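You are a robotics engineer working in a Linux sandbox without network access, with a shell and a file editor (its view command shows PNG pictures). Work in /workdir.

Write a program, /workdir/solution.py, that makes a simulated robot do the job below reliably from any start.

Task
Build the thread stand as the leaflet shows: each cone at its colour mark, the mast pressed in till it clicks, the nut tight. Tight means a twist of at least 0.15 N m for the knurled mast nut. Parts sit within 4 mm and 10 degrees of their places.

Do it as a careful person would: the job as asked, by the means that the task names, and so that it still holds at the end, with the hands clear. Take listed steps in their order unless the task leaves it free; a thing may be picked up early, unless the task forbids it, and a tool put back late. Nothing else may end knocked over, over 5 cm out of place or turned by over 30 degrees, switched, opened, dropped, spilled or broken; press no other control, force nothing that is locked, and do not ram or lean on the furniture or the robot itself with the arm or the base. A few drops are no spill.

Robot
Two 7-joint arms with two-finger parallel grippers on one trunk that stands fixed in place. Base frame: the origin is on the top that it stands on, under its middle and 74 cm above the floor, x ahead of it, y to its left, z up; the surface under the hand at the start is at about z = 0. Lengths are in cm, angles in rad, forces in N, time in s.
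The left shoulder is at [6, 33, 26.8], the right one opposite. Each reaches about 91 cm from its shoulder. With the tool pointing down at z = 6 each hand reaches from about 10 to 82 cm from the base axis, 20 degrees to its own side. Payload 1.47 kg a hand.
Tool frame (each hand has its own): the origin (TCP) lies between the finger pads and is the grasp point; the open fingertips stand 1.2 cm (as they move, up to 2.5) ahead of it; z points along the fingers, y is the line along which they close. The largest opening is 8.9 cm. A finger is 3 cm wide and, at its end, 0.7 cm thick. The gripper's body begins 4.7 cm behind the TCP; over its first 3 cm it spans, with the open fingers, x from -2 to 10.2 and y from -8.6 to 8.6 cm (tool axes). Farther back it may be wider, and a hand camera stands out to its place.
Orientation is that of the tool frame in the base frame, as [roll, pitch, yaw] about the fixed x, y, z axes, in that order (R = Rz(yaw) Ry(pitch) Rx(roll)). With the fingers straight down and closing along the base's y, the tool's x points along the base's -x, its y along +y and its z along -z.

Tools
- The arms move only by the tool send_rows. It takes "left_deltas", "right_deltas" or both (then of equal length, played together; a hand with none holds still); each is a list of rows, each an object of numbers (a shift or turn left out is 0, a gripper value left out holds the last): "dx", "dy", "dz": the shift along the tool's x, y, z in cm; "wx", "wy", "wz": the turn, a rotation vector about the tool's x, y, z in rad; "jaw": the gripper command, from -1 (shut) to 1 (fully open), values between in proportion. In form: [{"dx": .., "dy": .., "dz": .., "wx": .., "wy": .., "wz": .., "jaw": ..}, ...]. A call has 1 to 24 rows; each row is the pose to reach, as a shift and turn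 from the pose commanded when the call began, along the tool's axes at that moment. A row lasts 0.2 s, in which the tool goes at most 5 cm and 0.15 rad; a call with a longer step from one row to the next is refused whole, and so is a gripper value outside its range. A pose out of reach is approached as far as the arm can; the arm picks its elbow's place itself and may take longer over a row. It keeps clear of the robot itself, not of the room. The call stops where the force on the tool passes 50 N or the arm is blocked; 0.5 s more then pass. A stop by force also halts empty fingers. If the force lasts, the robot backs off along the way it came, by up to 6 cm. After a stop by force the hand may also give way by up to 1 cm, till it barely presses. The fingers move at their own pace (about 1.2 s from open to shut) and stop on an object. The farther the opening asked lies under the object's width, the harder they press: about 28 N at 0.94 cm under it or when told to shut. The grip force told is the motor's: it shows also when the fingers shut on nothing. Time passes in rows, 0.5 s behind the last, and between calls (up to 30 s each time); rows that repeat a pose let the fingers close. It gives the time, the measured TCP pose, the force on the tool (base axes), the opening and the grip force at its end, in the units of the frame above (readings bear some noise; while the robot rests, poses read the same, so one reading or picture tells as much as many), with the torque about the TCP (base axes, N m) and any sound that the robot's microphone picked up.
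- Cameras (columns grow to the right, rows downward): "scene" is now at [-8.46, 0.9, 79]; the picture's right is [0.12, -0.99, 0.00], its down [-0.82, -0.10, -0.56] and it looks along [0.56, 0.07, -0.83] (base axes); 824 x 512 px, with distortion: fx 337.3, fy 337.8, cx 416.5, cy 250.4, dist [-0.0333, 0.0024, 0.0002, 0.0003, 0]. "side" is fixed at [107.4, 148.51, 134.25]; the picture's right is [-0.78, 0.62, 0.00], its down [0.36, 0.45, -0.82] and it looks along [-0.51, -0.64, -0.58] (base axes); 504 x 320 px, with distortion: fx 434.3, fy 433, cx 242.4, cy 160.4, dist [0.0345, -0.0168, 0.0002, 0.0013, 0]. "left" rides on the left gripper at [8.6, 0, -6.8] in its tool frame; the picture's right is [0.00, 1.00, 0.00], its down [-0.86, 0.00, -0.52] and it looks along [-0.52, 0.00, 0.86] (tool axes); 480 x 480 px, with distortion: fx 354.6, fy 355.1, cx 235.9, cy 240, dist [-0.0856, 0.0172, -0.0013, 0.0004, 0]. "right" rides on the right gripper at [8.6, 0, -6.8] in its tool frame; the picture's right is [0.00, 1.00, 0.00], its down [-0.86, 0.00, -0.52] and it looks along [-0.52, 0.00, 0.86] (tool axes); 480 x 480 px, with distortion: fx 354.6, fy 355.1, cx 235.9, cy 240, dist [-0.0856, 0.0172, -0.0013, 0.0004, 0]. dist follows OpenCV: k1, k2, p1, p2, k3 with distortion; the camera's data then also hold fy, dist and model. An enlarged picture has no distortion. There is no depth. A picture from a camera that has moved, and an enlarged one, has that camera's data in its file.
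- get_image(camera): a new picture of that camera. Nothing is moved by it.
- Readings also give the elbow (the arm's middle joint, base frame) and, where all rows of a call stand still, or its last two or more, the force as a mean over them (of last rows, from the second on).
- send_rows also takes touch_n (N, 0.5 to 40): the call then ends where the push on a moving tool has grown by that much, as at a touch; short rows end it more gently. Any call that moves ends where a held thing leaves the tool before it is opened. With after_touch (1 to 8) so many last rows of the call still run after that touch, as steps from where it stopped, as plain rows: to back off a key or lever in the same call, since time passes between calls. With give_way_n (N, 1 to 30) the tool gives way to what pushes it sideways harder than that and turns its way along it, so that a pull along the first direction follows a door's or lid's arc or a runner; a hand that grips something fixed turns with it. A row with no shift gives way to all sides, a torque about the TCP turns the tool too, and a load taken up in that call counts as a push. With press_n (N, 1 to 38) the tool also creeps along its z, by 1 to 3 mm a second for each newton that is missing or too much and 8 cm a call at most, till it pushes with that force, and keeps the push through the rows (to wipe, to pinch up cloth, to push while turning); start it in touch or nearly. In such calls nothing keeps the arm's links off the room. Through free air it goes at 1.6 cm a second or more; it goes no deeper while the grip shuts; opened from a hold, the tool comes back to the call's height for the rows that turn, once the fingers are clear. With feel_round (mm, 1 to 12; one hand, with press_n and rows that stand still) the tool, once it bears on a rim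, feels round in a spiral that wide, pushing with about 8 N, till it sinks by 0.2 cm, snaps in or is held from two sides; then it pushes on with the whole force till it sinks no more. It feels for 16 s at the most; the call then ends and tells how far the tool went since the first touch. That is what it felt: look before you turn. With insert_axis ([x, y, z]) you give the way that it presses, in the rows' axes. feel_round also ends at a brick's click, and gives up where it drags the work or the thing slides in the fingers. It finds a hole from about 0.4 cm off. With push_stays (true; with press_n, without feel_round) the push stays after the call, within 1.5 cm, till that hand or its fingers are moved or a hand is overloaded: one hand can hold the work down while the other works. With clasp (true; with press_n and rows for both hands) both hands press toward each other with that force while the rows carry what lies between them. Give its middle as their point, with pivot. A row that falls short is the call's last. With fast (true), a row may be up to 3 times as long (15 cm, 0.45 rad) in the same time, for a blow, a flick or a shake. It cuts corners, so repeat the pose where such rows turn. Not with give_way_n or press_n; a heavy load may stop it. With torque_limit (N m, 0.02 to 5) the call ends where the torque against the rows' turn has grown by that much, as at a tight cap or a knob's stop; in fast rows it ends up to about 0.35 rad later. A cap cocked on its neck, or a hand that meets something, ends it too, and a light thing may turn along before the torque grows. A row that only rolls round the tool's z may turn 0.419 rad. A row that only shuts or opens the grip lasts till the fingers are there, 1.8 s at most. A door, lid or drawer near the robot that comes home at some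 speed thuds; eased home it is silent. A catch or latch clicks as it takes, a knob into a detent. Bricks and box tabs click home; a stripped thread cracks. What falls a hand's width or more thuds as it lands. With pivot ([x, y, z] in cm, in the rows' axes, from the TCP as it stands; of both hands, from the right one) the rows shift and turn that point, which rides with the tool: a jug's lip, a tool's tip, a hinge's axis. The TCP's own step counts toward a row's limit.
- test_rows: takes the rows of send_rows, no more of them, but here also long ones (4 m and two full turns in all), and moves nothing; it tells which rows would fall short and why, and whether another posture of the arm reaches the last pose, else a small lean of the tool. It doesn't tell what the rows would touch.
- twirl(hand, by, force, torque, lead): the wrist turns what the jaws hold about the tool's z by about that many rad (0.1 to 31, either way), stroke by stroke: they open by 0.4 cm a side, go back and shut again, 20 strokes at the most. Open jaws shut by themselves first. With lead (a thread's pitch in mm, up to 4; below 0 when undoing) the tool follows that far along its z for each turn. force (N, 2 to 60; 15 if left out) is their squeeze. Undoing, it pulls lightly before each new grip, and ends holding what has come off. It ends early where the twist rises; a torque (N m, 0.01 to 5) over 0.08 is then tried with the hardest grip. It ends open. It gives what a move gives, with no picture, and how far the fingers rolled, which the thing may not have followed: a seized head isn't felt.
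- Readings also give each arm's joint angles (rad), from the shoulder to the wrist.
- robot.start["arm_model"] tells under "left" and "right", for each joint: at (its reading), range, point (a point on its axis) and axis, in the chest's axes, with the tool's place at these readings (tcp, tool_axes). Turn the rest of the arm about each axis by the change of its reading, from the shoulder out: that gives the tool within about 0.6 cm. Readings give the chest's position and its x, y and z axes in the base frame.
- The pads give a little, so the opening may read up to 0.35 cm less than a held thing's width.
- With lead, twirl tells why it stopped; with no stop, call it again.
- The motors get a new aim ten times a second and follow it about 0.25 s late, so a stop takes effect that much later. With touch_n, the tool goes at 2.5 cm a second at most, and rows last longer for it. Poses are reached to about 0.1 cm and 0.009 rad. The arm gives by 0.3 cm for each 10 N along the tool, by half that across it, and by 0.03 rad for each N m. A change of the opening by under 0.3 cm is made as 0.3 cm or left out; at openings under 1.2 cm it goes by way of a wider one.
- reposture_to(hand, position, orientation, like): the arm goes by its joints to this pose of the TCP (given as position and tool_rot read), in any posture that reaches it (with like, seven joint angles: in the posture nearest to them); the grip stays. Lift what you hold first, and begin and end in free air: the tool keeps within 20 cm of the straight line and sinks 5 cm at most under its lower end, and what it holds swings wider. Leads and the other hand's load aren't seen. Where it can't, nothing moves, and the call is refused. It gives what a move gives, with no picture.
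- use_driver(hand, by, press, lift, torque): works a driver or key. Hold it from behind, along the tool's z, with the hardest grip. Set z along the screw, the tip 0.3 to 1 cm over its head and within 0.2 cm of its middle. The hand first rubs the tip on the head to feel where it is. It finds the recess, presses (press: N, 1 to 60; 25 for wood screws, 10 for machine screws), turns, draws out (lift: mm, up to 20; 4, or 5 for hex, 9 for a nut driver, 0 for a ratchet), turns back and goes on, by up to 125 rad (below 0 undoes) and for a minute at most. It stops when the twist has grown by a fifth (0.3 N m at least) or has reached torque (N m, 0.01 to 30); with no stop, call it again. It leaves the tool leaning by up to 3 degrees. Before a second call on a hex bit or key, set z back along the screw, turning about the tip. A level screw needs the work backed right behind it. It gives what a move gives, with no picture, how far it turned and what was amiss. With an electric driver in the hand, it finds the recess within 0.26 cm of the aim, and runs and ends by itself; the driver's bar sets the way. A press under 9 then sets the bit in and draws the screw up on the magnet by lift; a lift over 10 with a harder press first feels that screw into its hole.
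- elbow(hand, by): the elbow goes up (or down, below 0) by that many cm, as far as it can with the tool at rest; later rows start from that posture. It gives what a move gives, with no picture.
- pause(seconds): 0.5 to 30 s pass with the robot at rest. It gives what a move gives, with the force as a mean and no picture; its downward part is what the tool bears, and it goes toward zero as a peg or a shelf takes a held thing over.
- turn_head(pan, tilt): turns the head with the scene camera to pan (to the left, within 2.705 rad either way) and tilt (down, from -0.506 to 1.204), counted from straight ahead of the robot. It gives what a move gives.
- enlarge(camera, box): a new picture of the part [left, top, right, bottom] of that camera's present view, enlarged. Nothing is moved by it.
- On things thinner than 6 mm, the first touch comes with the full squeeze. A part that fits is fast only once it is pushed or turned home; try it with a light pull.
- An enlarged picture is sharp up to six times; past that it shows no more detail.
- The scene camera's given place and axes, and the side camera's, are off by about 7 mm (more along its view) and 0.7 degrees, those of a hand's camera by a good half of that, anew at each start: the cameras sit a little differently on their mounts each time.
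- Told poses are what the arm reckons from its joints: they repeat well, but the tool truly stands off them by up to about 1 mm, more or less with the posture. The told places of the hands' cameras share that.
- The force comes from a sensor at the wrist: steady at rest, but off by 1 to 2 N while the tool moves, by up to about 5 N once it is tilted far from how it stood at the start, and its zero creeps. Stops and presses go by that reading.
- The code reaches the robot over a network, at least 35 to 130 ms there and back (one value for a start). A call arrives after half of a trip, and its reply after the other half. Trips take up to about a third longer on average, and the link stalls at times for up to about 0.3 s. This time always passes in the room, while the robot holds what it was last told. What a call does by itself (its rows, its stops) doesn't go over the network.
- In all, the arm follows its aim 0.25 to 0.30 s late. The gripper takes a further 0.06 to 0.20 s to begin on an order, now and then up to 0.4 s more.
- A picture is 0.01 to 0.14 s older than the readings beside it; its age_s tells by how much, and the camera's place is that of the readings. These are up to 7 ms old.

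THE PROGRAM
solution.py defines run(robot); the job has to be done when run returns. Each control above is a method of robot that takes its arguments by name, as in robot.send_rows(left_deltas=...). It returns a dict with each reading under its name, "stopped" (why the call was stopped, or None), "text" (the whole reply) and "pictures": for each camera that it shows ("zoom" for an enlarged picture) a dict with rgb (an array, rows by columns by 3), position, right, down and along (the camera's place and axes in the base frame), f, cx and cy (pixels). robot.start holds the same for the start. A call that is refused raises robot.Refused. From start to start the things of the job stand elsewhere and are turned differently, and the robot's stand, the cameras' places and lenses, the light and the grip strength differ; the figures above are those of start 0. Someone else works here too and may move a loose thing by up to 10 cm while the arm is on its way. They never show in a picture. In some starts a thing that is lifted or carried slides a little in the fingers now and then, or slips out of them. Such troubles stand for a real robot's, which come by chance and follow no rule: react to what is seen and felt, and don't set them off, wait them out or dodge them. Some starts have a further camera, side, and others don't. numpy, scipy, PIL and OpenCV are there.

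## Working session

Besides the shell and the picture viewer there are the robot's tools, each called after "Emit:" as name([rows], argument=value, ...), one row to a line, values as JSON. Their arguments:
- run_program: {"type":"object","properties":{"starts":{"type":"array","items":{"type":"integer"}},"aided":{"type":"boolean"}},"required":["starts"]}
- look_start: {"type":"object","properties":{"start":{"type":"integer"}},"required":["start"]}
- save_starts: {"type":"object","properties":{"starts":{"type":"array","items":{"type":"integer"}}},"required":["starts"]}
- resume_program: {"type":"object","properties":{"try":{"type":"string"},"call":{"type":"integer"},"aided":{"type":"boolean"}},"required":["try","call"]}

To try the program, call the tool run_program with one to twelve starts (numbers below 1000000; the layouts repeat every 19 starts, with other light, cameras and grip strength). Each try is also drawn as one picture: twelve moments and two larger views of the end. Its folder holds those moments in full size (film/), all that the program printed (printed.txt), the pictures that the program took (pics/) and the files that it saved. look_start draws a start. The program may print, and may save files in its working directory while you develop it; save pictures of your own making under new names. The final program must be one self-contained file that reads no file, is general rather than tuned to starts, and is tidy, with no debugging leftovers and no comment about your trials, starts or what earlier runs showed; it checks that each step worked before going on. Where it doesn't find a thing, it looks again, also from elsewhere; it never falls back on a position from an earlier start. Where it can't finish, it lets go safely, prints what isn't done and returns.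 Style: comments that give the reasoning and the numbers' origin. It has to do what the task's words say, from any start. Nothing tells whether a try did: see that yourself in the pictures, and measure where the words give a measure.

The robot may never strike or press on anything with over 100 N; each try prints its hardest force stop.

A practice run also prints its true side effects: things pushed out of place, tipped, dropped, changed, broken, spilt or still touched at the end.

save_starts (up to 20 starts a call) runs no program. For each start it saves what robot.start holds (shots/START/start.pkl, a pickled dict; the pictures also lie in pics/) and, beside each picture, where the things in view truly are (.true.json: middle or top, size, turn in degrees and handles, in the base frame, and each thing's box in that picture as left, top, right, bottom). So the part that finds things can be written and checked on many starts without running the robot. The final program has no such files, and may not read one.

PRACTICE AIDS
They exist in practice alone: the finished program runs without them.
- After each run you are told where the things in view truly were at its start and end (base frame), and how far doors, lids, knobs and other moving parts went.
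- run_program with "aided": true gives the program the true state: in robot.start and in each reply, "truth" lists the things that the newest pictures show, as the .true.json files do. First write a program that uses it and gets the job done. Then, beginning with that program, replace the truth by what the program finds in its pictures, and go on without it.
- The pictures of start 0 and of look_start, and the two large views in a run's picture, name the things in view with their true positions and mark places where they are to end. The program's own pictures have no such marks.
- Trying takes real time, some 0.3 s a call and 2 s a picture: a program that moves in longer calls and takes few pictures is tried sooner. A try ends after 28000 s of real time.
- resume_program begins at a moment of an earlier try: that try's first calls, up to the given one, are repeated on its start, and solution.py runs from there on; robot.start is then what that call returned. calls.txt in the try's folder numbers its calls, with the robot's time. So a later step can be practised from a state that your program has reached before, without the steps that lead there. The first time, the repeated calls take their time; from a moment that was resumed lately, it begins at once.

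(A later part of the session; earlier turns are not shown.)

```bash
cd /workdir && cat src/h_track.py
```

```text
# ---------------------------------------------------------------------------
# Keeping track of where things are.
# ---------------------------------------------------------------------------

# Large and colourful parts come first, so that they are known when a small one
# is sought among them.
PARTS = Counter({**dict.fromkeys(CONE_COLOURS, 1), "saucer": 4, "holder": 4, "guide": 1, "mast": 1, "nut": 1, "pin": 4})
# The stated errors of the cameras' places (cm) and axes (rad).
HAND_MOUNT, SCENE_MOUNT = np.repeat([0.4, 0.008], 3), np.array([0.7, 0.7, 1.0, 0.012, 0.012, 0.012])
SWEEP = [np.array([x, y, 2.0]) for y in (0, 26, -26, 52, -52) for x in (56, 38)]      # close-ups that cover the table
SEEN = 0.42            # the edge support that confirms a thing where it is expected
IN_SIGHT = 0.25        # the share of its edges that a picture has to show to tell anything


def enough(thing):
    """The edge support that confirms a loose part. A standing pin mirrors the
    felt and may reach only 0.25, while an empty cup stays under 0.1."""
    return 0.17 if thing.kind == "pin" and abs(thing.axis[2]) > 0.9 else SEEN


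def corners(centres, half):
    """The corners of boxes round these points."""
    return (np.reshape(centres, (-1, 1, 3)) + CUBE * half).reshape(-1, 3)


def overview(rig):
    """The table in three enlarged pictures, with both arms out of the way."""
    for hand in rig.hands:
        hand.park()
    return [rig.look("scene", rig.scene_mount, corners((48.5, y, 4), (21.5, 28, 4))) for y in (40, 0, -40)]


def close_ups(hand, targets, half=None):
    """Pictures of a hand's camera from several sides; targets are (place, distance)."""
    hand.other.park()
    views = []
    for target, distance in targets:
        try:
            hand.view_from(np.array(target, float), distance, views)
        except Trouble as trouble:
            print(trouble)
        else:
            views.append(hand.look(None if half is None else corners(target, half)))
            views[-1].blockers += [hand.load] if hand.held else []
    return views


def look_around(rig, place):
    """Three close-ups of a place, by the hand of that side unless it is full."""
    hand = max(rig.hands, key=lambda hand: np.sign(hand.model.shoulder[1]) * place[1] - 25 * bool(hand.held))
    return close_ups(hand, [((place[0] + ahead, place[1], 2), distance)
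                            for ahead, distance in ((0, 38), (-5, 32), (5, 32))])


def calibrate_hand(hand, base):
    """Calibrate a hand's camera on the base, seen from five sides, which gives
    its turn, and on its own open fingers, which give its place. Gives the base
    as this hand finds it, and the pictures."""
    hand.set_opening(FULL_OPENING)
    views = close_ups(hand, [(base.middle, distance) for distance in (35, 26, 35, 26, 30)], (11, 11, 0))
    sightings = [sighting for view in views if (sighting := sight(base, view))]
    if len(sightings) >= 3:
        bare = hand.look()
        bare.balls = None
        fingers = [(bare, Thing("fingers", hand.tool))] * 3
        base = base.at(calibrate(sightings, HAND_MOUNT, [1.5, 1.5, 0, 0.002, 0.002, 0.05], fingers) @ base.pose)
        note("calibrated", hand.name, len(sightings), hand.mount * np.repeat([10, 1000], 3), base.middle, support(fingers[0][1], [bare]), [round(support(base, [v])[0], 2) for v in views], draw=([bare], [fingers[0][1]], []))  #DEV
        if all(support(base, [view])[0] > SURE for view, _, _ in sightings):
            return base, views
    raise Trouble(f"the {hand.name} camera's pictures of the base don't agree")


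def find_base(rig):
    """The base in the overview or, failing that, in close-ups across the table."""
    for place in [None] + SWEEP:
        for base in search("base", overview(rig) if place is None else look_around(rig, place)[:1], []):
            return base.at(shifted(base.pose, -base.pose[2, 3] * UP))
    raise Trouble("the base is nowhere to be seen")


def read_marks(base, views):
    """The colour of the mark at each station."""
    def merit(x, colour):
        middle = Shape(colour, marks=[rectangle((2, 0.6), (x, MARK_Y, BASE_TOP))])
        return colouring(Thing("mark", base.pose, middle), views)

    merits = {(x, colour): merit(x, colour) for x in STATIONS for colour in CONE_COLOURS}
    return max(itertools.permutations(CONE_COLOURS),
               key=lambda order: sum(merits[pair] for pair in zip(STATIONS, order)))


def survey(rig):
    """Find the leaflet, the base, the boards and the parts, and on the way
    calibrate all three cameras. Gives the base and the order of its marks."""
    if not rig.things:
        leaflet = find_leaflet(rig.first_view) or find_leaflet(rig.look("scene", rig.scene_mount))
        if leaflet is None:
            raise Trouble("the leaflet isn't seen, so the arms can't be kept off it")
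        rig.things = [leaflet]
        for hand in rig.hands:
            hand.limit_shoulder()
    base = find_base(rig)
    (by_left, from_left), (by_right, from_right) = (calibrate_hand(hand, base) for hand in rig.hands)
    base.pose = between(by_left.pose, by_right.pose, 0.5)
    wide = overview(rig)
    sightings = [sighting for view in wide if (sighting := sight(base, view))]
    if not sightings or np.linalg.norm(by_left.middle - by_right.middle) > 0.5:
        raise Trouble("the cameras don't agree on where the base is")
    calibrate(sightings, SCENE_MOUNT)

    # The boards, as the hands see them, then fix the scene camera far from the base too.
    sightings = [(view, base, base.pose) for view, _, _ in sightings]
    boards, views = [], list(wide)
    for side in (1, -1):
        rough = find_board(wide, side)
        close = look_around(rig, rough.middle if rough else (47, 38 * side))
        board = find_board(close, side) or rough
        views += close
        boards += [board] if board else []
        sightings += [(view, board, rough.pose) for view in wide if rough and support(board, [view])[1] > 0.3]
    calibrate(sightings, SCENE_MOUNT)
    rig.things = [find_leaflet(rig.first_view) or rig.things[0], base]
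    rig.things += boards + [thing for board in boards for thing in furnishings(board, views)]
    for kind, count in PARTS.items():
        add_parts(rig, kind, count, views)
    note("survey scene", rig.scene_mount * np.repeat([10, 1000], 3), "missing", missing(rig), draw=(views, rig.things[1:], []))  #DEV
    return base, read_marks(base, from_left + from_right)


def add_parts(rig, kind, count, views, around=None):
    """Seek so many more parts of a kind. Pins are first sought in their cups."""
    for cup in [thing for thing in rig.things if thing.kind == "cup" and kind == "pin"]:
        pin = refine(Thing("pin", cup.pose), views, [0.1, 0.1, 0, 0.02, 0.02, 0], [cup])
        known = any(np.linalg.norm(thing.middle - pin.middle) < 1 for thing in rig.things)
        if count and not known and support(pin, views, hiders(pin, rig.things))[0] > enough(pin):
            rig.things.append(pin)
            count -= 1
    if count:
        rig.things += [settled(thing, rig.things) for thing in search(kind, views, rig.things, count, around)]


def confirmed(thing, views, things):
    """Whether the pictures show a thing at its place; None if they can't tell."""
    others = hiders(thing, things)
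    edges, share = support(refine(thing, views, [0.15, 0.15, 0.05, 0.02, 0.02, 0.02], others), views, others)
    note("   confirm", thing.kind, thing.middle, "%.2f %.2f" % (edges, share))  #DEV
    return edges > enough(thing) if share > IN_SIGHT else None


def follow_stand(stand, views):
    """Find the stand again, up to 12 cm and 40 degrees from where it was."""
    base, guesses = stand[0], []
    view = max(views, key=lambda view: support(base, [view])[1])
    for yaw in np.arange(-0.7, 0.71, 0.05):
        turn = about(base.pose, (0, 0, 0, 0, 0, yaw))
        slid = slide(base.at(turn @ base.pose), view, 12, [thing.at(turn @ thing.pose) for thing in stand[1:]])
        guesses.append(slid.pose)
    scored = []
    for place in guesses + [base.pose]:
        others = [thing.at(place @ inverse(base.pose) @ thing.pose) for thing in stand[1:]]
        fit = refine(base.at(place), [view], [0.3, 0.3, 0, 0, 0, 0.03], others, (0.3, 0.2, 0.1))
        scored.append((support(fit, [view], others)[0], fit.pose))
    edges, place = max(scored, key=lambda pair: pair[0])
    note("follow stand %.2f" % edges, untwist(inverse(base.pose) @ place), draw=([view], [base.at(place)], []))  #DEV
    if edges < SEEN:
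        raise Trouble("the stand is not to be seen where it was, nor near there")
    return place


def missing(rig):
    """The parts that are neither held nor known to be anywhere."""
    return PARTS - Counter(thing.kind for thing in rig.things + [hand.held for hand in rig.hands if hand.held])


def restock(rig, stand, wide, needed):
    """Bring the loose parts up to date: forget those that the overview no
    longer shows, and seek the missing ones from close by. That starts where the
    overview hints at them and goes on to where they were last known. If none of
    the needed kind is left, it ends with a sweep of the whole table."""
    for thing in [thing for thing in rig.things if thing.kind in PARTS and thing not in stand]:
        if confirmed(thing, wide, rig.things) is False:
            rig.forget(thing)
    hints = [thing.middle for kind, count in missing(rig).items() for thing in search(kind, wide, rig.things, count)]
    places, rig.traces = hints + rig.traces, []
    unfitted = PARTS[needed] - sum(thing.kind == needed for thing in stand)
    note("restock", dict(missing(rig)), "hints", hints, "traces", places[len(hints):])  #DEV
    for number, place in enumerate(places + SWEEP):
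        if not missing(rig) or (number >= len(places) and missing(rig)[needed] < max(unfitted, 1)):
            return
        close = look_around(rig, place)
        for kind, count in missing(rig).items():
            add_parts(rig, kind, count, wide + close, np.r_[place[:2], 18])
        note("  looked round", place, "still missing", dict(missing(rig)), draw=(close, [t for t in rig.things if t.kind in PARTS], []))  #DEV


def glance(hand, thing):
    """An enlarged picture of a thing: by the hand's camera if that shows enough
    of it, else by the scene camera; None if neither does."""
    rig = hand.rig
    for camera, mount in ((hand.name, hand.mount), ("scene", rig.scene_mount)):
        view = rig.look(camera, mount, corners(apply(thing.pose, thing.shape.hull), 1.5))
        if support(thing, [view], hiders(thing, rig.things))[1] > IN_SIGHT:
            return view
    return None


def spot(hand, part):
    """A part's pose, fitted anew to one picture, or None if it isn't about
    where it was. What bears the part gives the depth that one picture lacks."""
    things, view = hand.rig.things, glance(hand, part)
    if view is None:
        return part.pose
    others = hiders(part, things)
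    lean = min(0.04, 0.07 / part.shape.radius)       # a long part's is known best, and would upset its ends most
    fits = []
    for guess in (part, slide(part, view, 0.8, others)):
        rough = refine(guess, [view], [0.3, 0.3, 0.05, lean, lean, 0.1], others, (0.2, 0.12, 0.08))
        fits.append(refine(settled(rough, things), [view], [0.3, 0.3, 0, 0, 0, 0.1], others, (0.08, 0.05)))
    seen = max(fits, key=lambda fit: support(fit, [view], others)[0])
    note("spot", part.kind, seen.middle, seen.middle - part.middle, "sup %.2f %.2f" % support(seen, [view], others), draw=([view], [seen], others))  #DEV
    return seen.pose if support(seen, [view], others)[0] > enough(seen) else None


def height_above(part, views, things):
    """How far a part stands above its place on the stand, or None if the
    pictures don't show it there."""
    others = hiders(part, things)
    fits = [refine(part.at(shifted(part.pose, rise * UP)), views, [0.1, 0.1, 0.2, 0.02, 0.02, 0.02], others)
            for rise in (0, -0.3, 0.3, 0.6, 0.9)]
    # Seen from above, a rise looks much like a shift aside, so the nearer fit is favoured.
    best = max(fits, key=lambda fit: support(fit, views, others)[0] - abs(fit.middle - part.middle) @ [0.4, 0.4, 0.2])
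    note("height", part.kind, best.middle - part.middle, "sup %.2f %.2f" % support(best, views, others), draw=(views, [best], others))  #DEV
    return (best.middle - part.middle)[2] if support(best, views, others)[0] > SEEN else None


def find_slide(hand, views, others):
    """Where the load has got to, if it has slid over the pads by up to 1.5 cm
    and 20 degrees. Among equals the least slide is taken."""
    load, pads, guesses = hand.load, hand.tool @ pose(1.2 * UP), []
    for angle in np.arange(-9, 10) * 0.04:
        turned = about(pads, (0, 0, 0, 0, angle, 0)) @ load.pose
        shift, score = best_shift([(view, load.at(turned), others) for view in views], 1.5, pads[:3, [0, 2]].T)
        guesses.append((score - 0.05 * np.linalg.norm(shift) - 0.25 * abs(angle), shifted(turned, shift)))
    return max(guesses, key=lambda guess: guess[0])[1]


def gauge(hand, base, target, entry, again):
    """Measure how the held part sits in the fingers, and where the base is and
    the pin or mast (target) that the part goes on. The hand's camera and the
    scene camera see them from two sides at once, so the errors of the arm and
    of the cameras' places drop out of the distance between them. entry is the
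    point where the part goes in or on; again tells that the part has just been
    measured. Gives the base's pose and that point."""
    rig, load = hand.rig, hand.load
    things = [load, base] + [target] * (target is not base)
    points = np.vstack([corners(entry, 2.5)] + [apply(t.pose, t.shape.hull) for t in things if t is not base])
    views = [hand.look(points), rig.look("scene", rig.scene_mount, points)]
    others = [hiders(thing, rig.things + [load]) for thing in things]
    pads, eyes = hand.tool @ pose(1.2 * UP), [view.eye for view in views]

    # The unknowns: the load's shift and turn (0 to 5), the stand's (6 to 11),
    # the target's play in its hole (12, 13) and the scene camera's shift.
    sigma = np.r_[0.15, 0.08, 0.15, 0.02, 0.04, 0.01, 0.3, 0.3, 0.08, 0, 0, 0.01, 0.04, 0.04, 0.3, 0.3, 0.3]

    def moves(x):
        whole = about(base.pose, x[6:12])
        return about(pads, x[:6]), whole, shifted(whole, np.r_[x[12:14], 0] * (target is not base))

    def place(x, k):
        camera, i = divmod(k, len(things))
        return shifted(eyes[camera], -camera * x[14:]), moves(x)[i] @ things[i].pose

    x = np.zeros(17)
    x[6:9] = best_shift([(views[0], base, others[1])], 0.6)[0] @ base.pose[:3, :3]
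    x[14:] = best_shift([(views[1], thing.at(move @ thing.pose), hidden)
                         for thing, move, hidden in zip(things, moves(x), others)], 0.5, eyes[1][:3, :2].T)[0]
    told = views[1].told
    views[1].told = shifted(told, -x[14:])
    before = load.pose  #DEV
    # So wide a search gains up to 0.06 of edge support by mere chance.
    slid = load.at(find_slide(hand, views, others[0]))
    note("  slide", "%.2f %.2f" % (support(load, views, others[0])[0], support(slid, views, others[0])[0]), untwist(inverse(pads) @ slid.pose @ inverse(before) @ pads) * np.repeat([10, 57.3], 3))  #DEV
    if support(slid, views, others[0])[0] > support(load, views, others[0])[0] + (0.08 if again else 0):
        load.pose = slid.pose
    elif again:
        sigma[:6] /= 4
    x = fit_edges([(view, thing, hidden) for view in views for thing, hidden in zip(things, others)], place, sigma,
                  (0.25, 0.15, 0.1, 0.06, 0.05), x)
    views[1].told = shifted(told, -x[14:])
    found = [thing.at(move @ thing.pose) for thing, move in zip(things, moves(x))]
    note("gauge", load.kind, "load", untwist(inverse(pads) @ found[0].pose @ inverse(before) @ pads) * np.repeat([10, 57.3], 3), "base", x[6:9] * 10, "%.2f" % np.degrees(x[11]), "play", x[12:14] * 10, "scene", x[14:] * 10, "sup", np.ravel([[support(t, [v], h) for t, h in zip(found, others)] for v in views]), draw=(views, found, [t for t in hiders(base, rig.things) if t not in things]))  #DEV
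    for thing, hidden in zip(found, others):
        if support(thing, views, hidden)[0] < SEEN:
            raise Trouble(f"the {thing.name} is not where it should be seen")
    hand.held.pose = inverse(hand.tool) @ found[0].pose
    return found[1].pose, apply(moves(x)[2], entry)
```

```bash
cd /workdir && cat src/i_job.py
```

```text
# ---------------------------------------------------------------------------
# The job.
# ---------------------------------------------------------------------------

# A step brings a part's foot to (x, ROW_Y, seat) in the base's frame. On its
# way down the foot meets the hole or the pin at the height entry, and can't
# catch any more below rim. on is the number of the stand's piece that takes it.
Step = namedtuple("Step", "kind x seat entry rim on")
PIN_FOOT = MAST_FOOT = 0.8           # the depth of the holes, as felt
PIN_TOP, MAST_TOP = PIN_FOOT + 9, MAST_FOOT + 18.75
GUIDE_FOOT, NUT_FOOT = MAST_FOOT + 16.5, MAST_FOOT + 17.5
THREAD = 0.6           # the nut rests this far above its tight place: six turns of an M6 thread
PITCH_MM = 1.0
TWIST = 0.2            # N m; a third over what counts as tight
TOLERANCE = 0.4        # the task's
# Where the load's foot is held for gauging: (above the entry, aside). A saucer
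# and the guide would hide what they go on, and a pin or the mast is measured
# again right over its hole.
GAUGING = {"pin": ((10, 0), (1.2, 0)), "mast": ((9, 0), (1.2, 0)), "saucer": ((4.5, 0),), "guide": ((2.5, 2.5),)}
TRIES = 7              # for any one step


def leaflet_steps(marks):
    steps = [Step("pin", x, PIN_FOOT, BASE_TOP, BASE_TOP, 0) for x in STATIONS]
    for kinds, seat in ((["saucer"] * 4, BASE_TOP), (["holder"] * 4, BASE_TOP + 0.27), (marks, BASE_TOP + 0.27)):
        steps += [Step(kind, x, seat, PIN_TOP, PIN_TOP, 1 + i) for i, (kind, x) in enumerate(zip(kinds, STATIONS))]
    mast = len(steps) + 1
    return steps + [Step("mast", 0, MAST_FOOT, SOCKET_TOP, SOCKET_TOP, 0),
                    Step("guide", 0, GUIDE_FOOT, MAST_TOP, NUT_FOOT, mast),
                    Step("nut", 0, NUT_FOOT + THREAD, MAST_TOP, MAST_TOP, mast)]


def grip(hand, grasp, stop):
    """Come down on a part and shut the fingers on it. Gives the stop as it was
    made, or None if the part isn't there."""
    rig, part = hand.rig, stop.part
    flat = [thing for thing in rig.things if thing.kind in BEARERS]
    solid = [thing for thing in rig.things if thing.kind not in BEARERS and thing is not part]
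    # The jaws open wider where there is room for it.
    openings = [grasp.width + play for play in (2.0, 1.4) if room(stop.tool, grasp.width + play, solid) > 0.6
                and room(stop.tool, grasp.width + play, flat, 0, [0]) > 0.12] + [grasp.width + LEAST_PLAY]
    hand.other.park()
    hand.set_opening(openings[0])
    hand.travel(stop.joints)
    seen = spot(hand, part)
    if seen is None:
        return None
    part.pose = seen
    stop = best_stop(hand, part, grasp, steady=True)
    if stop is None:
        raise Trouble(f"the fingers have no room round the {part.name}")
    hand.move(stop.hover)
    hand.approach(stop.tool)
    # 1 cm under the part's width the fingers press with their whole force.
    hand.set_opening(max(grasp.width - 1.0, 0))
    note("grip", hand.opening, "for", grasp.width, "off", 10 * (hand.tool[:3, 3] - stop.tool[:3, 3]))  #DEV
    if abs(hand.opening - grasp.width) > 0.4:
        hand.set_opening(openings[0])
        return None
    return stop


def release(hand):
    """Open the fingers, not by much since they may be among things, and go up."""
    hand.held = None
    hand.set_opening(hand.opening + LEAST_PLAY + 0.2)
    hand.withdraw()


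def carry_over(hand, *choices):
    """Bring the load over a seat that its grasp suits, or give None. Each choice
    is a list of seats; the first easy one is taken, else the least hard."""
    grasp, best = Grasp(0, inverse(hand.held.pose), hand.held_width), None
    for seats in choices:
        best = best_seat(hand, seats, grasp, best.cost if best else np.inf) or best
        if best and best.cost < EASY:
            break
    if best:
        hand.other.park()
        hand.travel(best.joints)
    return best


def set_down(hand, *choices):
    """Lay the load on the table in one of these ways, if its grasp suits any."""
    stop = carry_over(hand, *choices)
    if stop is not None:
        if not hand.move(shifted(stop.tool, 0.6 * UP), 0.4, touch_n=4):
            hand.move(shifted(stop.tool, -0.2 * UP), 0.08, touch_n=2.5)
        hand.rig.things.append(settled(stop.part, hand.rig.things))
        release(hand)
    return stop is not None


def put_aside(hand):
    """Set the load down anywhere; a pin or mast held from above has to stand."""
    load, things = hand.load, hand.rig.things
    upright = [rest for spot in free_spots(load, things) for rest in resting_seats(load, spot, True)]
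    if not (set_down(hand, *resting_places(load, things)) or set_down(hand, *upright)):
        raise Trouble(f"there is no place to set the {load.name} down")


def aim_load(hand, place):
    """The tool pose that brings the load to a pose, or to the nearest like one."""
    load = hand.load
    if load.shape.boxes:
        turn = max((place @ alike(load))[:, :3, :3], key=lambda turn: turn[:, 0] @ load.pose[:3, 0])
    else:
        turn = least_turn(load.axis, place[:3, 2]) @ load.pose[:3, :3]
    return pose(place[:3, 3], turn) @ inverse(hand.held.pose)


def lower(hand, entry, step, end):
    """Lower the load, which hangs just over the entry, till its foot is at the
    height end in the base's frame: slowly past the rim and at the seat, faster
    in between. Where the rim holds it up, a firmer push lets the chamfer lead
    it in; failing that, the hand feels round for the hole."""
    def foot():
        return hand.load.pose[2, 3] - entry[2] + step.entry

    for force in (3, 7):
        for height, pace in ((step.rim - 0.65, 0.1), (end + 0.6, 0.3), (end - 0.3, 0.08)):
            # The force reading errs by 2 N more in the faster stretch.
            if foot() > height + 0.1 and hand.rise(height - foot(), pace, touch_n=force + 2 * (pace > 0.1)):
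                break
        note("   lowered to %.2f for %.2f" % (foot(), end), hand.reading("wrist_force"))  #DEV
        if foot() < min(end + 0.5, step.rim - 0.3):
            return
    hand.send([np.zeros(6)] * 4, press_n=6, feel_round=4, insert_axis=(-hand.tool[2, :3]).tolist())
    note("   felt to %.2f" % foot(), hand.reading("wrist_force"))  #DEV
    if foot() > step.rim - 0.3:
        raise Trouble(f"the {hand.held.name} doesn't find its way in")


class Job:
    def __init__(self, robot):
        self.rig = Rig(robot)
        self.steps = leaflet_steps(CONE_COLOURS)       # till the marks are read
        self.stand = []          # the base, then the parts fitted so far
        self.clicked = self.tight = self.troubled = False
        self.setbacks = 0        # of the load that is held now

    @property
    def step(self):
        return self.steps[min(len(self.stand), len(self.steps)) - 1]

    def placed(self, step):
        return Thing(step.kind, self.stand[0].pose @ pose((step.x, ROW_Y, step.seat)))

    def move_stand(self, place):
        move = shifted(place, -place[2, 3] * UP) @ inverse(self.stand[0].pose)
        for thing in self.stand:
            thing.pose = move @ thing.pose

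    def seats(self):
        """The next part's place. The palm may meet the pin's top before a saucer
        or holder is down, so these may be let go to slide the last bit."""
        seat = self.placed(self.step)
        short = ((0.15, 0.4), (0.3, 0.8), (0.6, 1.3)) * (seat.kind in ("saucer", "holder"))
        return [(0, seat)] + [(cost, seat.at(shifted(seat.pose, by * UP))) for cost, by in short]

    def look_about(self):
        base, marks = survey(self.rig)
        self.stand, self.steps = [base], leaflet_steps(marks)
        if missing(self.rig):
            raise Trouble("not every part has been found yet")

    def fetch(self):
        """Take up the next part, in a grasp that suits its seat."""
        rig, seats = self.rig, self.seats()
        for _ in range(4):
            loose = [thing for thing in rig.things if thing.kind in PARTS and thing not in self.stand]
            parts = [thing for thing in loose if thing.kind == self.step.kind]
            if not parts:
                raise Trouble(f"no loose {seats[0][1].name} is known")
            # One that has fallen on the base would be in the others' way.
            fallen = [part for part in parts if self.stand[0].distance(specks(part)[:, :3]).min() < 0.5]
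            plan = plan_next(rig, fallen or parts, seats, loose)
            if plan is None:
                # They may have been misjudged, so they are to be sought anew.
                for part in fallen or parts:
                    rig.forget(part)
                raise Trouble(f"no grasp brings the {parts[0].name} to its place")
            hand, part = plan.hand, plan.pick.part
            note("plan", part.kind, part.middle, hand.name, "cost %.1f" % plan.cost, "direct" if plan.seats is seats else "detour", untwist(plan.grasp.tool))  #DEV
            stop = grip(hand, plan.grasp, plan.pick)
            if stop is None:
                rig.forget(part)
                raise Trouble(f"the {part.name} is no longer where it was")
            # The fingers centre the part between them.
            hand.held = part.at(shifted(inverse(plan.grasp.tool), undo(hand.tool, stop.tool[:3, 3]) * [1, 0, 1]))
            hand.held_width, self.setbacks = hand.opening, 0
            rig.things.remove(part)
            hand.withdraw()
            if plan.seats is seats:
                return hand
            if not set_down(hand, plan.seats):
                put_aside(hand)
        raise Trouble(f"the {seats[0][1].name} can't be got hold of as it has to be")

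    def fit_part(self):
        """Fetch the next part, measure it against its place, put it on, and
        see that it has stayed there."""
        step, rig = self.step, self.rig
        hand = next((hand for hand in rig.hands if hand.held), None) or self.fetch()
        stop = carry_over(hand, self.seats()) if hand.held.kind == step.kind and self.setbacks < 3 else None
        if stop is None:
            put_aside(hand)
            raise Trouble("the part had to be set down for a new grasp")
        base = self.stand[0]
        for again, (above, aside) in enumerate(GAUGING.get(step.kind, ((2.7, 0),))):
            entry = apply(base.pose, (step.x, ROW_Y, step.entry))
            hand.approach(aim_load(hand, pose(entry + above * UP + aside * hand.tool[:3, 1], base.pose[:3, :3])), 1.0)
            place, entry = gauge(hand, base, self.stand[step.on], entry, again)
            self.move_stand(place)
        if aside:
            hand.approach(aim_load(hand, pose(entry + 2 * UP, base.pose[:3, :3])))
        hand.approach(aim_load(hand, pose(entry + 0.35 * UP, base.pose[:3, :3])), 0.3)
        # The arm lands on whole millimetres, so only whole ones can be made good.
        miss = (entry - hand.load.pose[:3, 3]) * [1, 1, 0]
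        if abs(miss).max() > 0.06:
            hand.move(shifted(hand.aim, miss.round(1)))
        note("   miss mm", 10 * miss[:2], 10 * (entry - hand.load.pose[:3, 3])[:2])  #DEV
        rig.sounds = ""
        lower(hand, entry, step, stop.part.pose[2, 3])
        release(hand)
        seat = self.placed(step)
        rig.traces.append(seat.middle)
        view = glance(hand, seat)
        if view is None or not self.admit([view]):
            raise Trouble(f"the {seat.name} isn't seen at its place")

    def admit(self, views):
        """Count the next part as fitted if the pictures show it at its place.
        One that hangs above it is a loose part, to be put on anew."""
        rig, part = self.rig, self.placed(self.step)
        above = height_above(part, views, rig.things)
        if above is None:
            return False
        rig.traces = []
        rig.things.append(part)
        # A nut may be anywhere on its thread.
        if -TOLERANCE - THREAD * (part.kind == "nut") < above < TOLERANCE:
            self.stand.append(part)
            return True
        part.pose = shifted(part.pose, above * UP)
        return False

    def grip_from_above(self, height, widths):
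        """Grip the newest part of the stand with an upright hand, its TCP at
        that height of the part. widths are the part's, along its y and its x."""
        rig, part = self.rig, self.stand[-1]
        loose = rig.replace(part, part.at(part.pose))
        try:
            options = [(stop, hand, grasp) for hand in rig.hands for quarter, width in enumerate(widths)
                       for grasp in [Grasp(0, pose(height * UP, spin(2, quarter * np.pi / 2) @ DOWN), width)]
                       if (stop := best_stop(hand, loose, grasp))]
            if not options:
                raise Trouble(f"no hand gets at the {part.name} from above")
            stop, hand, grasp = min(options, key=lambda option: option[0].cost)
            stop = grip(hand, grasp, stop)
        finally:
            rig.replace(loose, part)
        if stop is None:
            rig.forget(self.stand.pop())
            raise Trouble(f"the {part.name} is no longer where it was put")
        return hand

    def press_mast(self):
        """Press the mast home. It would slide through the fingers, so they hold
        it where the palm comes to bear on its stud."""
        rig, hand = self.rig, self.grip_from_above(14.3, (1.0, 1.8))
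        rig.call("pause", seconds=0.6)
        idle, pushed = hand.reading("wrist_force"), np.zeros(6)
        for _ in range(45):
            force = hand.reading("wrist_force") - idle
            # A catch takes 35 N at most, and the robot stops at 50.
            if force[2] > 42 or "snap" in rig.sounds or "click" in rig.sounds:
                break
            # A step adds 1.5 N. The arm bends aside as it pushes, which would
            # drag the base, so the hand yields to that: 0.015 cm is one newton.
            step = np.r_[np.r_[0.012 * force[:2], -0.12] @ hand.aim[:3, :3], 0, 0, 0]
            pushed += step
            if hand.send([step])["stopped"]:
                break
        hand.send([-0.85 * pushed * (i + 1) / 10 for i in range(10)])
        # Where no click was heard, a light pull tells whether the catch has taken.
        self.clicked = "snap" in rig.sounds or "click" in rig.sounds or hand.rise(1.5, 0.06, touch_n=8)
        note("pressed", force, repr(rig.sounds), self.clicked)  #DEV
        release(hand)
        if not self.clicked:
            raise Trouble("the mast didn't click")

    def tighten_nut(self):
        """Start the nut on its thread under a light push, run it down, and turn
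        it till the wrist feels the twist."""
        rig, nut, width = self.rig, self.stand[-1], 2 * SHAPES["nut"].tubes[0].r0
        hand = self.grip_from_above(2.7, (width,))
        # A quarter turn starts it; a wrist that lacks the room goes back first.
        lack = 1.8 - (hand.model.limits[6, 1] - hand.joints[6] * hand.model.signs[6])
        if lack > 0:
            hand.set_opening(width + LEAST_PLAY)
            hand.move(hand.aim @ pose(turn=spin(2, -lack)))
            hand.set_opening(width - 1.0)
        hand.send([np.r_[0, 0, 0, 0, 0, 0.2 * (i + 1)] for i in range(8)], press_n=4, torque_limit=TWIST)
        rolled, stiff = 0.0, False
        for _ in range(6):
            reply = rig.call("twirl", hand=hand.name, by=12.0, force=15, torque=TWIST, lead=PITCH_MM)
            rolled, stiff = rolled + reply["fingers rolled"], "rose to the torque" in reply["text"]
            if stiff or reply["stopped"]:
                break
        hand.aim = hand.tool
        hand.withdraw()
        home = nut.at(self.stand[0].pose @ pose((0, ROW_Y, NUT_FOOT)))
        points = corners(home.middle, 3)
        views = [hand.look(points), rig.look("scene", rig.scene_mount, points)]
        above = height_above(home, views, [thing for thing in rig.things if thing is not nut])
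        note("nut rolled", rolled, stiff, above)  #DEV
        self.tight = stiff and above is not None and above < THREAD / 2
        if not self.tight:
            raise Trouble("the nut isn't down and tight yet")

    def recover(self):
        """After a trouble: get the hands clear, and see how things lie now."""
        rig = self.rig
        for hand in rig.hands:
            hand.withdraw()
        if not self.stand:
            return
        self.setbacks += 1
        wide = overview(rig)
        self.move_stand(follow_stand(self.stand, wide))
        # A part that slipped out over its place may have dropped right into it.
        seat = self.placed(self.step)
        if seat.kind in missing(rig) and any(np.linalg.norm((trace - seat.middle)[:2]) < 4 for trace in rig.traces):
            self.admit(look_around(rig, seat.middle))
        restock(rig, self.stand, wide, self.step.kind)

    def next_action(self):
        if self.troubled:
            return self.recover
        if not self.stand:
            return self.look_about
        if self.stand[-1].kind == "mast" and not self.clicked:
            return self.press_mast
        if len(self.stand) <= len(self.steps):
            return self.fit_part
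        return None if self.tight else self.tighten_nut

    def build(self):
        """Work through the leaflet, with a few tries for each of its steps."""
        tries = Counter()
        while (action := self.next_action()) and tries[action, len(self.stand)] < TRIES:
            tries[action, len(self.stand)] += 1
            checkpoint(self, f"{len(self.stand)}{action.__name__[0]}{tries[action, len(self.stand)]}")  #DEV
            try:
                action()
                self.troubled = False
            except (Trouble, ValueError) as trouble:       # the latter from a fit that has nothing to go by
                print(f"Trouble: {trouble}.")
                note("!! TROUBLE", trouble, "" if isinstance(trouble, Trouble) else __import__("traceback").format_exc())  #DEV
                self.troubled = True

    def finish(self):
        """Let go of what is still held, clear the hands away, and tell the outcome."""
        for hand in self.rig.hands:
            for action in (hand.withdraw, lambda: hand.held and put_aside(hand), hand.park):
                try:
                    action()
                except Trouble as trouble:
                    print(f"Trouble: {trouble}.")
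        left = [Thing(step.kind, pose()).name for step in self.steps[max(len(self.stand) - 1, 0):]]
        left += ["the mast's click"] * (not self.clicked) + ["tightening the nut"] * (not self.tight)
        print("Not done: " + ", ".join(left) + "." if left else "The thread stand is built.")


def run(robot):
    job = Job(robot)
    job.build()
    job.finish()
```

```bash
cd /workdir && cat src/e_hand.py
```

```text
# ---------------------------------------------------------------------------
# Moving an arm and taking pictures.
# ---------------------------------------------------------------------------

FREE_AIR = 2.0         # gap kept in moves by the joints, whose path is known only roughly
# The robot's own fixed parts: the two shoulders' pillars and the head's pole.
FIXTURES = [Thing("pillar", pose((6, y, 0)), Shape(tubes=[Tube(0, 27, 6.5, 6.5, 0)])) for y in (33, -33)] \
    + [Thing("pole", pose((-4, 0, 0)), Shape(tubes=[Tube(0, 90, 8, 8, 0)]))]
# No loose part is taller than a pin in its cup. Hands and loads travel above
# that height everywhere, since a thing may have been moved unseen.
CLUTTER = Thing("clutter", pose((50, 0, 0)), Shape(boxes=[Box((44, 140, 10.3), (0, 0, 5.15))]))
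CRUISE = 10.3 + FREE_AIR + 0.2


class Trouble(Exception):
    """A step went otherwise than planned; the text tells how."""


class Refusal(Trouble):
    """The robot refused a call, so nothing has moved."""


class Hand:
    def __init__(self, rig, name):
        self.rig, self.name = rig, name
        self.model = ArmModel(rig.last, name)
        self.mount = np.zeros(6)
        self.camera = inverse(self.tool) @ View(rig.last["pictures"][name], self.mount).told
        self.held = None                 # what the fingers hold, posed in the tool frame
        self.held_width = 0.0
        # The arm follows the commanded pose in steps of 1 mm and 0.009 rad. Moves
        # are reckoned from that pose, since the readings would add their rounding.
        self.aim = self.tool
        self.free_height = 0.0           # the tool's height before it went down among things

    @property
    def other(self):
        return next(hand for hand in self.rig.hands if hand is not self)

    def reading(self, what):
        return np.array(self.rig.last[f"{self.name}_{what}"], float)

    @property
    def tool(self):
        return pose(self.reading("position"), Rotation.from_euler("xyz", self.reading("tool_rot")).as_matrix())

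    @property
    def joints(self):
        return self.reading("joint angles")

    @property
    def opening(self):
        return float(self.reading("gripper_width"))

    @property
    def load(self):
        """What the fingers hold, posed in the base frame."""
        return self.held.at(self.tool @ self.held.pose)

    def rough_balls(self):
        return np.vstack([self.model.links(self.joints)[1][0], carried(self.tool, ROUGH_GRIPPER)])

    def end_balls(self):
        balls = gripper_balls(self.opening)
        if self.held is None:
            return balls
        points = apply(self.held.pose, self.held.shape.points)
        return np.vstack([balls, np.c_[points, np.full(len(points), 0.1)]])

    def clearance(self, joints, end_balls=None, other_arm=True):
        """For rows of joint angles, the gaps of the links' balls to the room
        and to the robot itself and, for a travel, those of gripper and load."""
        tools, links = self.model.links(joints)
        things = list(self.rig.things)
        if end_balls is not None:
            things += [CLUTTER] + ([self.other.load] if self.other.held else [])
        body = np.concatenate([links, carried(tools, ROUGH_GRIPPER)], 1)
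        # The balls run from the shoulder (0 to 5) over the forearm (to 14) and
        # the wrist (from 17) to the gripper (the last eight).
        found = [gaps(links, things), gaps(body[:, 6:], FIXTURES, -np.inf),
                 gaps_between(body[:, 17:], body[:, :6]), gaps_between(body[:, -7:], body[:, 6:15])]
        if other_arm:
            found.append(gaps_between(body, self.other.rough_balls()) - 2)
        if end_balls is not None:
            ends = carried(tools, end_balls)
            found += [gaps(ends, things + FIXTURES), gaps_between(ends[:, ::3], body[:, :13])]
        return np.concatenate(found, 1)

    def limit_shoulder(self):
        """The shoulder's housing bulges toward the leaflet and may not get past
        its corner, so the first joint's range is made to end there."""
        swing = np.zeros((80, 7))
        swing[:, 0] = np.linspace(self.joints[0], self.model.limits[0, 0], 80)
        blocked = gaps(self.model.links(swing)[1][:, :3], self.rig.things).min(1) < FREE_AIR
        if blocked.any():
            self.model.limits[0, 0] = swing[blocked.argmax(), 0] - 0.1

    def posture(self, tools):
        """The easiest way to hold the tool at these poses one after the other
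        without a change of posture: its cost, and the joints for each pose."""
        families = []
        for tool in tools:
            found = self.model.postures(tool)
            found = found[self.model.strain(found) < 8]
            if not len(found):
                return np.inf, None
            families.append(found)
        chains, cost = [families[0]], self.model.strain(families[0])
        for family in families[1:]:
            apart = np.linalg.norm(chains[0][:, None] - family, axis=2)
            chains.append(family[apart.argmin(1)])
            cost = np.maximum(cost, self.model.strain(chains[-1])) + 4 * np.maximum(apart.min(1) - 0.6, 0) ** 2
        cost = cost + 0.05 * np.linalg.norm(chains[-1] - self.joints, axis=1)
        order = np.argsort(cost)
        for some in (order[:1], order[1::4]):
            if len(some):
                picked = np.stack([chain[some] for chain in chains], 1)
                gap = self.clearance(picked.reshape(-1, 7), other_arm=False).reshape(len(some), -1).min(1)
                total = np.where(gap > FREE_AIR + 0.2, cost[some] + 0.3 * np.maximum(4 - gap, 0) ** 2, np.inf)
                if total.min() <= cost[some].min() + 0.1:
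                    break
        return total.min(), picked[total.argmin()]

    def route(self, goal):
        """Postures that lead to the goal through free air. Where the straight
        way in the joints is blocked, the shortest chain over raised and
        scattered postures is sought, testing only the links that it needs."""
        start, ends = self.joints, self.end_balls()
        # What is close at either end may stay nearly as close on the way.
        need = np.minimum(FREE_AIR, self.clearance([start, goal], ends).min(0) - 0.2)

        def passable(a, b):
            steps = int(abs(b - a).sum() / 0.03) + 3
            return (self.clearance(np.linspace(a, b, steps), ends) >= need).all()

        if passable(start, goal):
            return [goal]
        nodes = [start, goal]
        for q in (start, goal, (start + goal) / 2):
            nodes += [self.model.raised(q, rise) for rise in (5, 11, 20)]
        dice = np.random.default_rng(0)
        for spread in (0.3, 0.6, 1.0):
            scattered = start + dice.random((150, 1)) * (goal - start) + dice.normal(0, spread, (150, 7))
            scattered = scattered[self.model.strain(scattered) < 8]
            nodes += list(scattered[self.clearance(scattered, ends).min(1) > FREE_AIR][:25])
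            lengths = np.linalg.norm(np.array(nodes)[:, None] - nodes, axis=2) + 0.2
            tested = set()
            for _ in range(150):
                before = dijkstra(lengths, indices=0, return_predecessors=True)[1]
                if before[1] < 0:
                    break
                chain = [1]
                while chain[0] != 0:
                    chain.insert(0, before[chain[0]])
                for a, b in zip(chain, chain[1:]):
                    if (a, b) not in tested and not passable(nodes[a], nodes[b]):
                        lengths[a, b] = lengths[b, a] = 0
                        break
                    tested.add((a, b))
                else:
                    return [nodes[i] for i in chain[1:]]
        raise Trouble(f"the {self.name} arm has no free way")

    def follow(self, legs):
        """Go from posture to posture. The robot keeps the tool within 20 cm of
        the straight line and 5 cm under its lower end, so each leg is cut till
        it stays well inside that and is followed as it was planned. A leg that
        the robot refuses is cut too, since it is stricter with a load."""
        for _ in range(100):
            if not legs:
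                return
            start, q = self.joints, legs[0]
            tools = self.model.links(np.linspace(start, q, 15))[0]
            places, tool = tools[:, :3, 3], tools[-1]
            stray = np.linalg.norm(places - np.linspace(places[0], places[-1], 15), axis=1).max()
            legs.insert(0, (start + q) / 2)
            if stray > 12 or places[:, 2].min() < places[[0, -1], 2].min() - 3:
                continue
            try:
                reply = self.rig.call("reposture_to", hand=self.name, position=places[-1].tolist(), like=q.tolist(),
                                      orientation=Rotation.from_matrix(tool[:3, :3]).as_euler("xyz").tolist())
            except Refusal:
                if abs(q - start).max() < 0.2:
                    raise
                continue
            legs, self.free_height = legs[2:], tool[2, 3]
            self.arrived(tool)
            if reply["stopped"]:
                self.free_height = self.aim[2, 3] + 3
                raise Trouble(f"the {self.name} arm was stopped on its way: {reply['stopped']}")
        raise Trouble(f"the {self.name} arm doesn't follow its way")

    def travel(self, goal):
        """Go through free air to a posture. Where the robot refuses even a
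        short leg, the way is laid higher, with its ends straight up and down."""
        heights = self.aim[2, 3], self.model.tool(goal)[2, 3]
        for extra in (0, 5, 12):
            if extra and self.aim[2, 3] < heights[0] + extra:
                self.rise(heights[0] + extra - self.aim[2, 3], 1.5)
            with suppress(Refusal):
                self.follow(self.route(self.model.raised(goal, extra) if extra else goal))
                if extra:
                    self.approach(self.model.tool(goal))
                self.free_height = heights[1]
                return
        raise Trouble(f"the robot finds no way for the {self.name} arm")

    def arrived(self, aim):
        """Take note of a move. A stop or a press leaves the commanded pose
        unknown; it is then taken from the readings. Fingers that have lost
        their load go on to 1 cm under its width."""
        off = untwist(inverse(aim) @ self.tool)
        self.aim = aim if np.linalg.norm(off[:3]) < 0.17 and np.linalg.norm(off[3:]) < 0.013 else self.tool
        if self.aim is not aim: note("   aim reset", 10 * off[:3], 1000 * off[3:])  #DEV
        if self.held is not None and self.opening < self.held_width - 0.55:
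            lost, self.held = self.load, None
            self.rig.traces.append(lost.middle)
            raise Trouble(f"the {lost.name} slipped out of the {self.name} hand")

    def send(self, steps, opening=None, **options):
        """One call of send_rows; steps are shifts and turns in the tool frame."""
        rows = [dict(zip(("dx", "dy", "dz", "wx", "wy", "wz"), map(float, step))) for step in steps]
        if opening is not None:
            rows[0]["jaw"] = float(np.clip(2 * opening / FULL_OPENING - 1, -1, 1))
        reply, way = self.rig.call("send_rows", **{f"{self.name}_deltas": rows}, **options), np.array(steps[-1])
        if reply["stopped"]:
            way *= np.clip(undo(self.aim, self.tool[:3, 3]) @ way[:3] / (way[:3] @ way[:3] + 1e-9), 0, 1)
        self.arrived(self.aim @ twist(way))
        return reply

    def move(self, goal, pace=2.5, **touch):
        """Go straight to a tool pose, by pace cm a row. With touch_n the move
        may end at a touch, and tells whether it did."""
        way = untwist(inverse(self.aim) @ goal)
        if not np.linalg.norm(way[:3]) < 30:
            raise Trouble("a straight move that long was not planned")
        for count in range(int(max(np.linalg.norm(way[:3]) / pace, np.linalg.norm(way[3:]) / 0.1)) + 1, 0, -24):
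            way = untwist(inverse(self.aim) @ goal)
            stopped = self.send([way * (i + 1) / count for i in range(min(count, 24))], **touch)["stopped"]
            if stopped and not touch:
                raise Trouble(f"the {self.name} hand was stopped: {stopped}")
            if stopped:
                return True
        return False

    def approach(self, goal, pace=0.5):
        """Go among things, where nothing should be met. The force reading errs
        by up to 2 N in a move, so 5 N is a sure touch."""
        if self.move(goal, pace, touch_n=5):
            raise Trouble(f"the {self.name} hand met something")

    def rise(self, by, pace, **touch):
        """Go straight up, or down where by is below 0."""
        return self.move(shifted(self.aim, by * UP), pace, **touch)

    def withdraw(self):
        """Back up into free air, slowly while still close to things."""
        for most, pace in ((2, 0.5), (25, 1.5)):
            if self.free_height > self.aim[2, 3] + 0.3:
                self.rise(min(self.free_height - self.aim[2, 3], most), pace)

    def set_opening(self, opening):
        self.send([np.zeros(6)], opening)

    def look(self, points=None):
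        """A picture of this hand's camera, enlarged round the points if given."""
        return self.rig.look(self.name, self.mount, points)

    def view_from(self, target, distance, earlier=()):
        """Bring the camera to where it sees the target from that distance: an
        easy posture, with a line of sight and a roll unlike the earlier views'."""
        options = []
        for heading, lean in itertools.product(np.arange(12) * TAU / 12, (0.0, 0.3, 0.55, 0.85)):
            turn = spin(2, heading) @ spin(1, -lean) @ DOWN @ spin(2, np.pi / 2)
            tool = pose(target - distance * turn[:, 2], turn) @ inverse(self.camera)
            if gaps(carried(tool, self.end_balls()), self.rig.things + [CLUTTER]).min() < FREE_AIR + 0.2:
                continue
            cost, chain = self.posture([tool])
            for view in earlier:
                cost += 3 * np.exp(-(angle_between(turn[:, 2], view.eye[:3, 2]) / 0.45) ** 2)
                cost += 2 * np.exp(-(angle_between(turn[:, 0], view.eye[:3, 0]) / 0.9) ** 2)
            if np.isfinite(cost) and self.clearance(chain).min() > FREE_AIR:
                options.append((cost + 2 * (lean - 0.4) ** 2, chain[0]))
        for _, joints in sorted(options, key=lambda option: option[0])[:4]:
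            try:
                return self.travel(joints)
            except Trouble as trouble:
                print(trouble)
        raise Trouble(f"the {self.name} camera can't be brought to look there")

    def park(self):
        """Out to its own side, clear of the other arm and the scene camera's view."""
        place = np.array([26, 60 * np.sign(self.model.shoulder[1]), 36])
        if np.linalg.norm(self.tool[:3, 3] - place) > 1:
            plans = [self.posture([pose(place, spin(2, a) @ DOWN)]) for a in np.arange(8) * TAU / 8]
            self.travel(min(plans, key=lambda plan: plan[0])[1][0])


class Rig:
    """The robot, its newest readings, and the things known to be around it."""

    def __init__(self, robot):
        self.robot, self.last = robot, robot.start
        self.hands = [Hand(self, name) for name in ("left", "right")]
        self.scene_mount = np.zeros(6)
        self.things = []
        self.traces = []         # where things were last known that have gone since
        self.sounds = ""
        self.at_rest = True
        self.first_view = self.view("scene", robot.start["pictures"]["scene"], self.scene_mount)

    def replace(self, old, new):
        self.things[self.things.index(old)] = new
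        return new

    def forget(self, thing):
        self.things.remove(thing)
        self.traces.append(thing.middle)

    @contextmanager
    def supposing(self, old, new):
        """For planning: the things as they would be with one of them moved."""
        self.replace(old, new)
        try:
            yield
        finally:
            self.replace(new, old)

    def call(self, name, **arguments):
        try:
            reply = getattr(self.robot, name)(**arguments)
        except self.robot.Refused as refusal:
            raise Refusal(f"{name} was refused: {refusal}") from None
        self.sounds += str(reply.get("heard") or "")
        if "time_s" in reply:
            self.last, self.at_rest = reply, name == "pause"
        return reply

    def view(self, camera, picture, mount):
        """A picture with whatever of the robot may hide things in it."""
        view, balls = View(picture, mount, [t for t in self.things if t.kind == "leaflet"]), []
        for hand in self.hands:
            gripper = gripper_balls(hand.opening) + [0, 0, 0, 0.12]
            if hand.name == camera:
                balls.append(carried(hand.tool, gripper[gripper[:, 2] > -5]))
                # The hand is steered by the tool's readings, so its camera is placed by them too.
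                view.told[:3, 3] = hand.tool[:3, 3] - view.told[:3, :3] @ inverse(hand.camera)[:3, 3]
            else:
                balls += [carried(hand.tool, gripper), hand.model.links(hand.joints)[1][0]]
        view.balls = np.vstack(balls)
        return view

    def look(self, camera, mount, points=None):
        if not self.at_rest:
            # The arm still creeps by half a millimetre just after a move.
            self.call("pause", seconds=0.6)
        if points is not None:
            whole = self.unenlarged(camera, mount)
            pixels, size = whole.project(points), np.array(whole.rgb.shape[1::-1])
            low, high = np.clip(pixels.min(0), 0, size), np.clip(pixels.max(0), 0, size)
            # Enlarging shows more detail up to six times, and keeps the picture's shape.
            half = size * max(((high - low) / size).max(), 1 / 6) / 2
            if half[0] < 0.45 * size[0]:
                middle = np.clip((low + high) / 2, half, size - half)
                box = np.r_[middle - half, middle + half].round().astype(int).tolist()
                return self.view(camera, self.call("enlarge", camera=camera, box=box)["pictures"]["zoom"], mount)
        return self.view(camera, self.call("get_image", camera=camera)["pictures"][camera], mount)

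    def unenlarged(self, camera, mount):
        """The camera as it stands now, for aiming an enlargement."""
        view = View(self.robot.start["pictures"][camera], mount)
        for hand in self.hands:
            if hand.name == camera:
                view.told = hand.tool @ hand.camera
        return view
```

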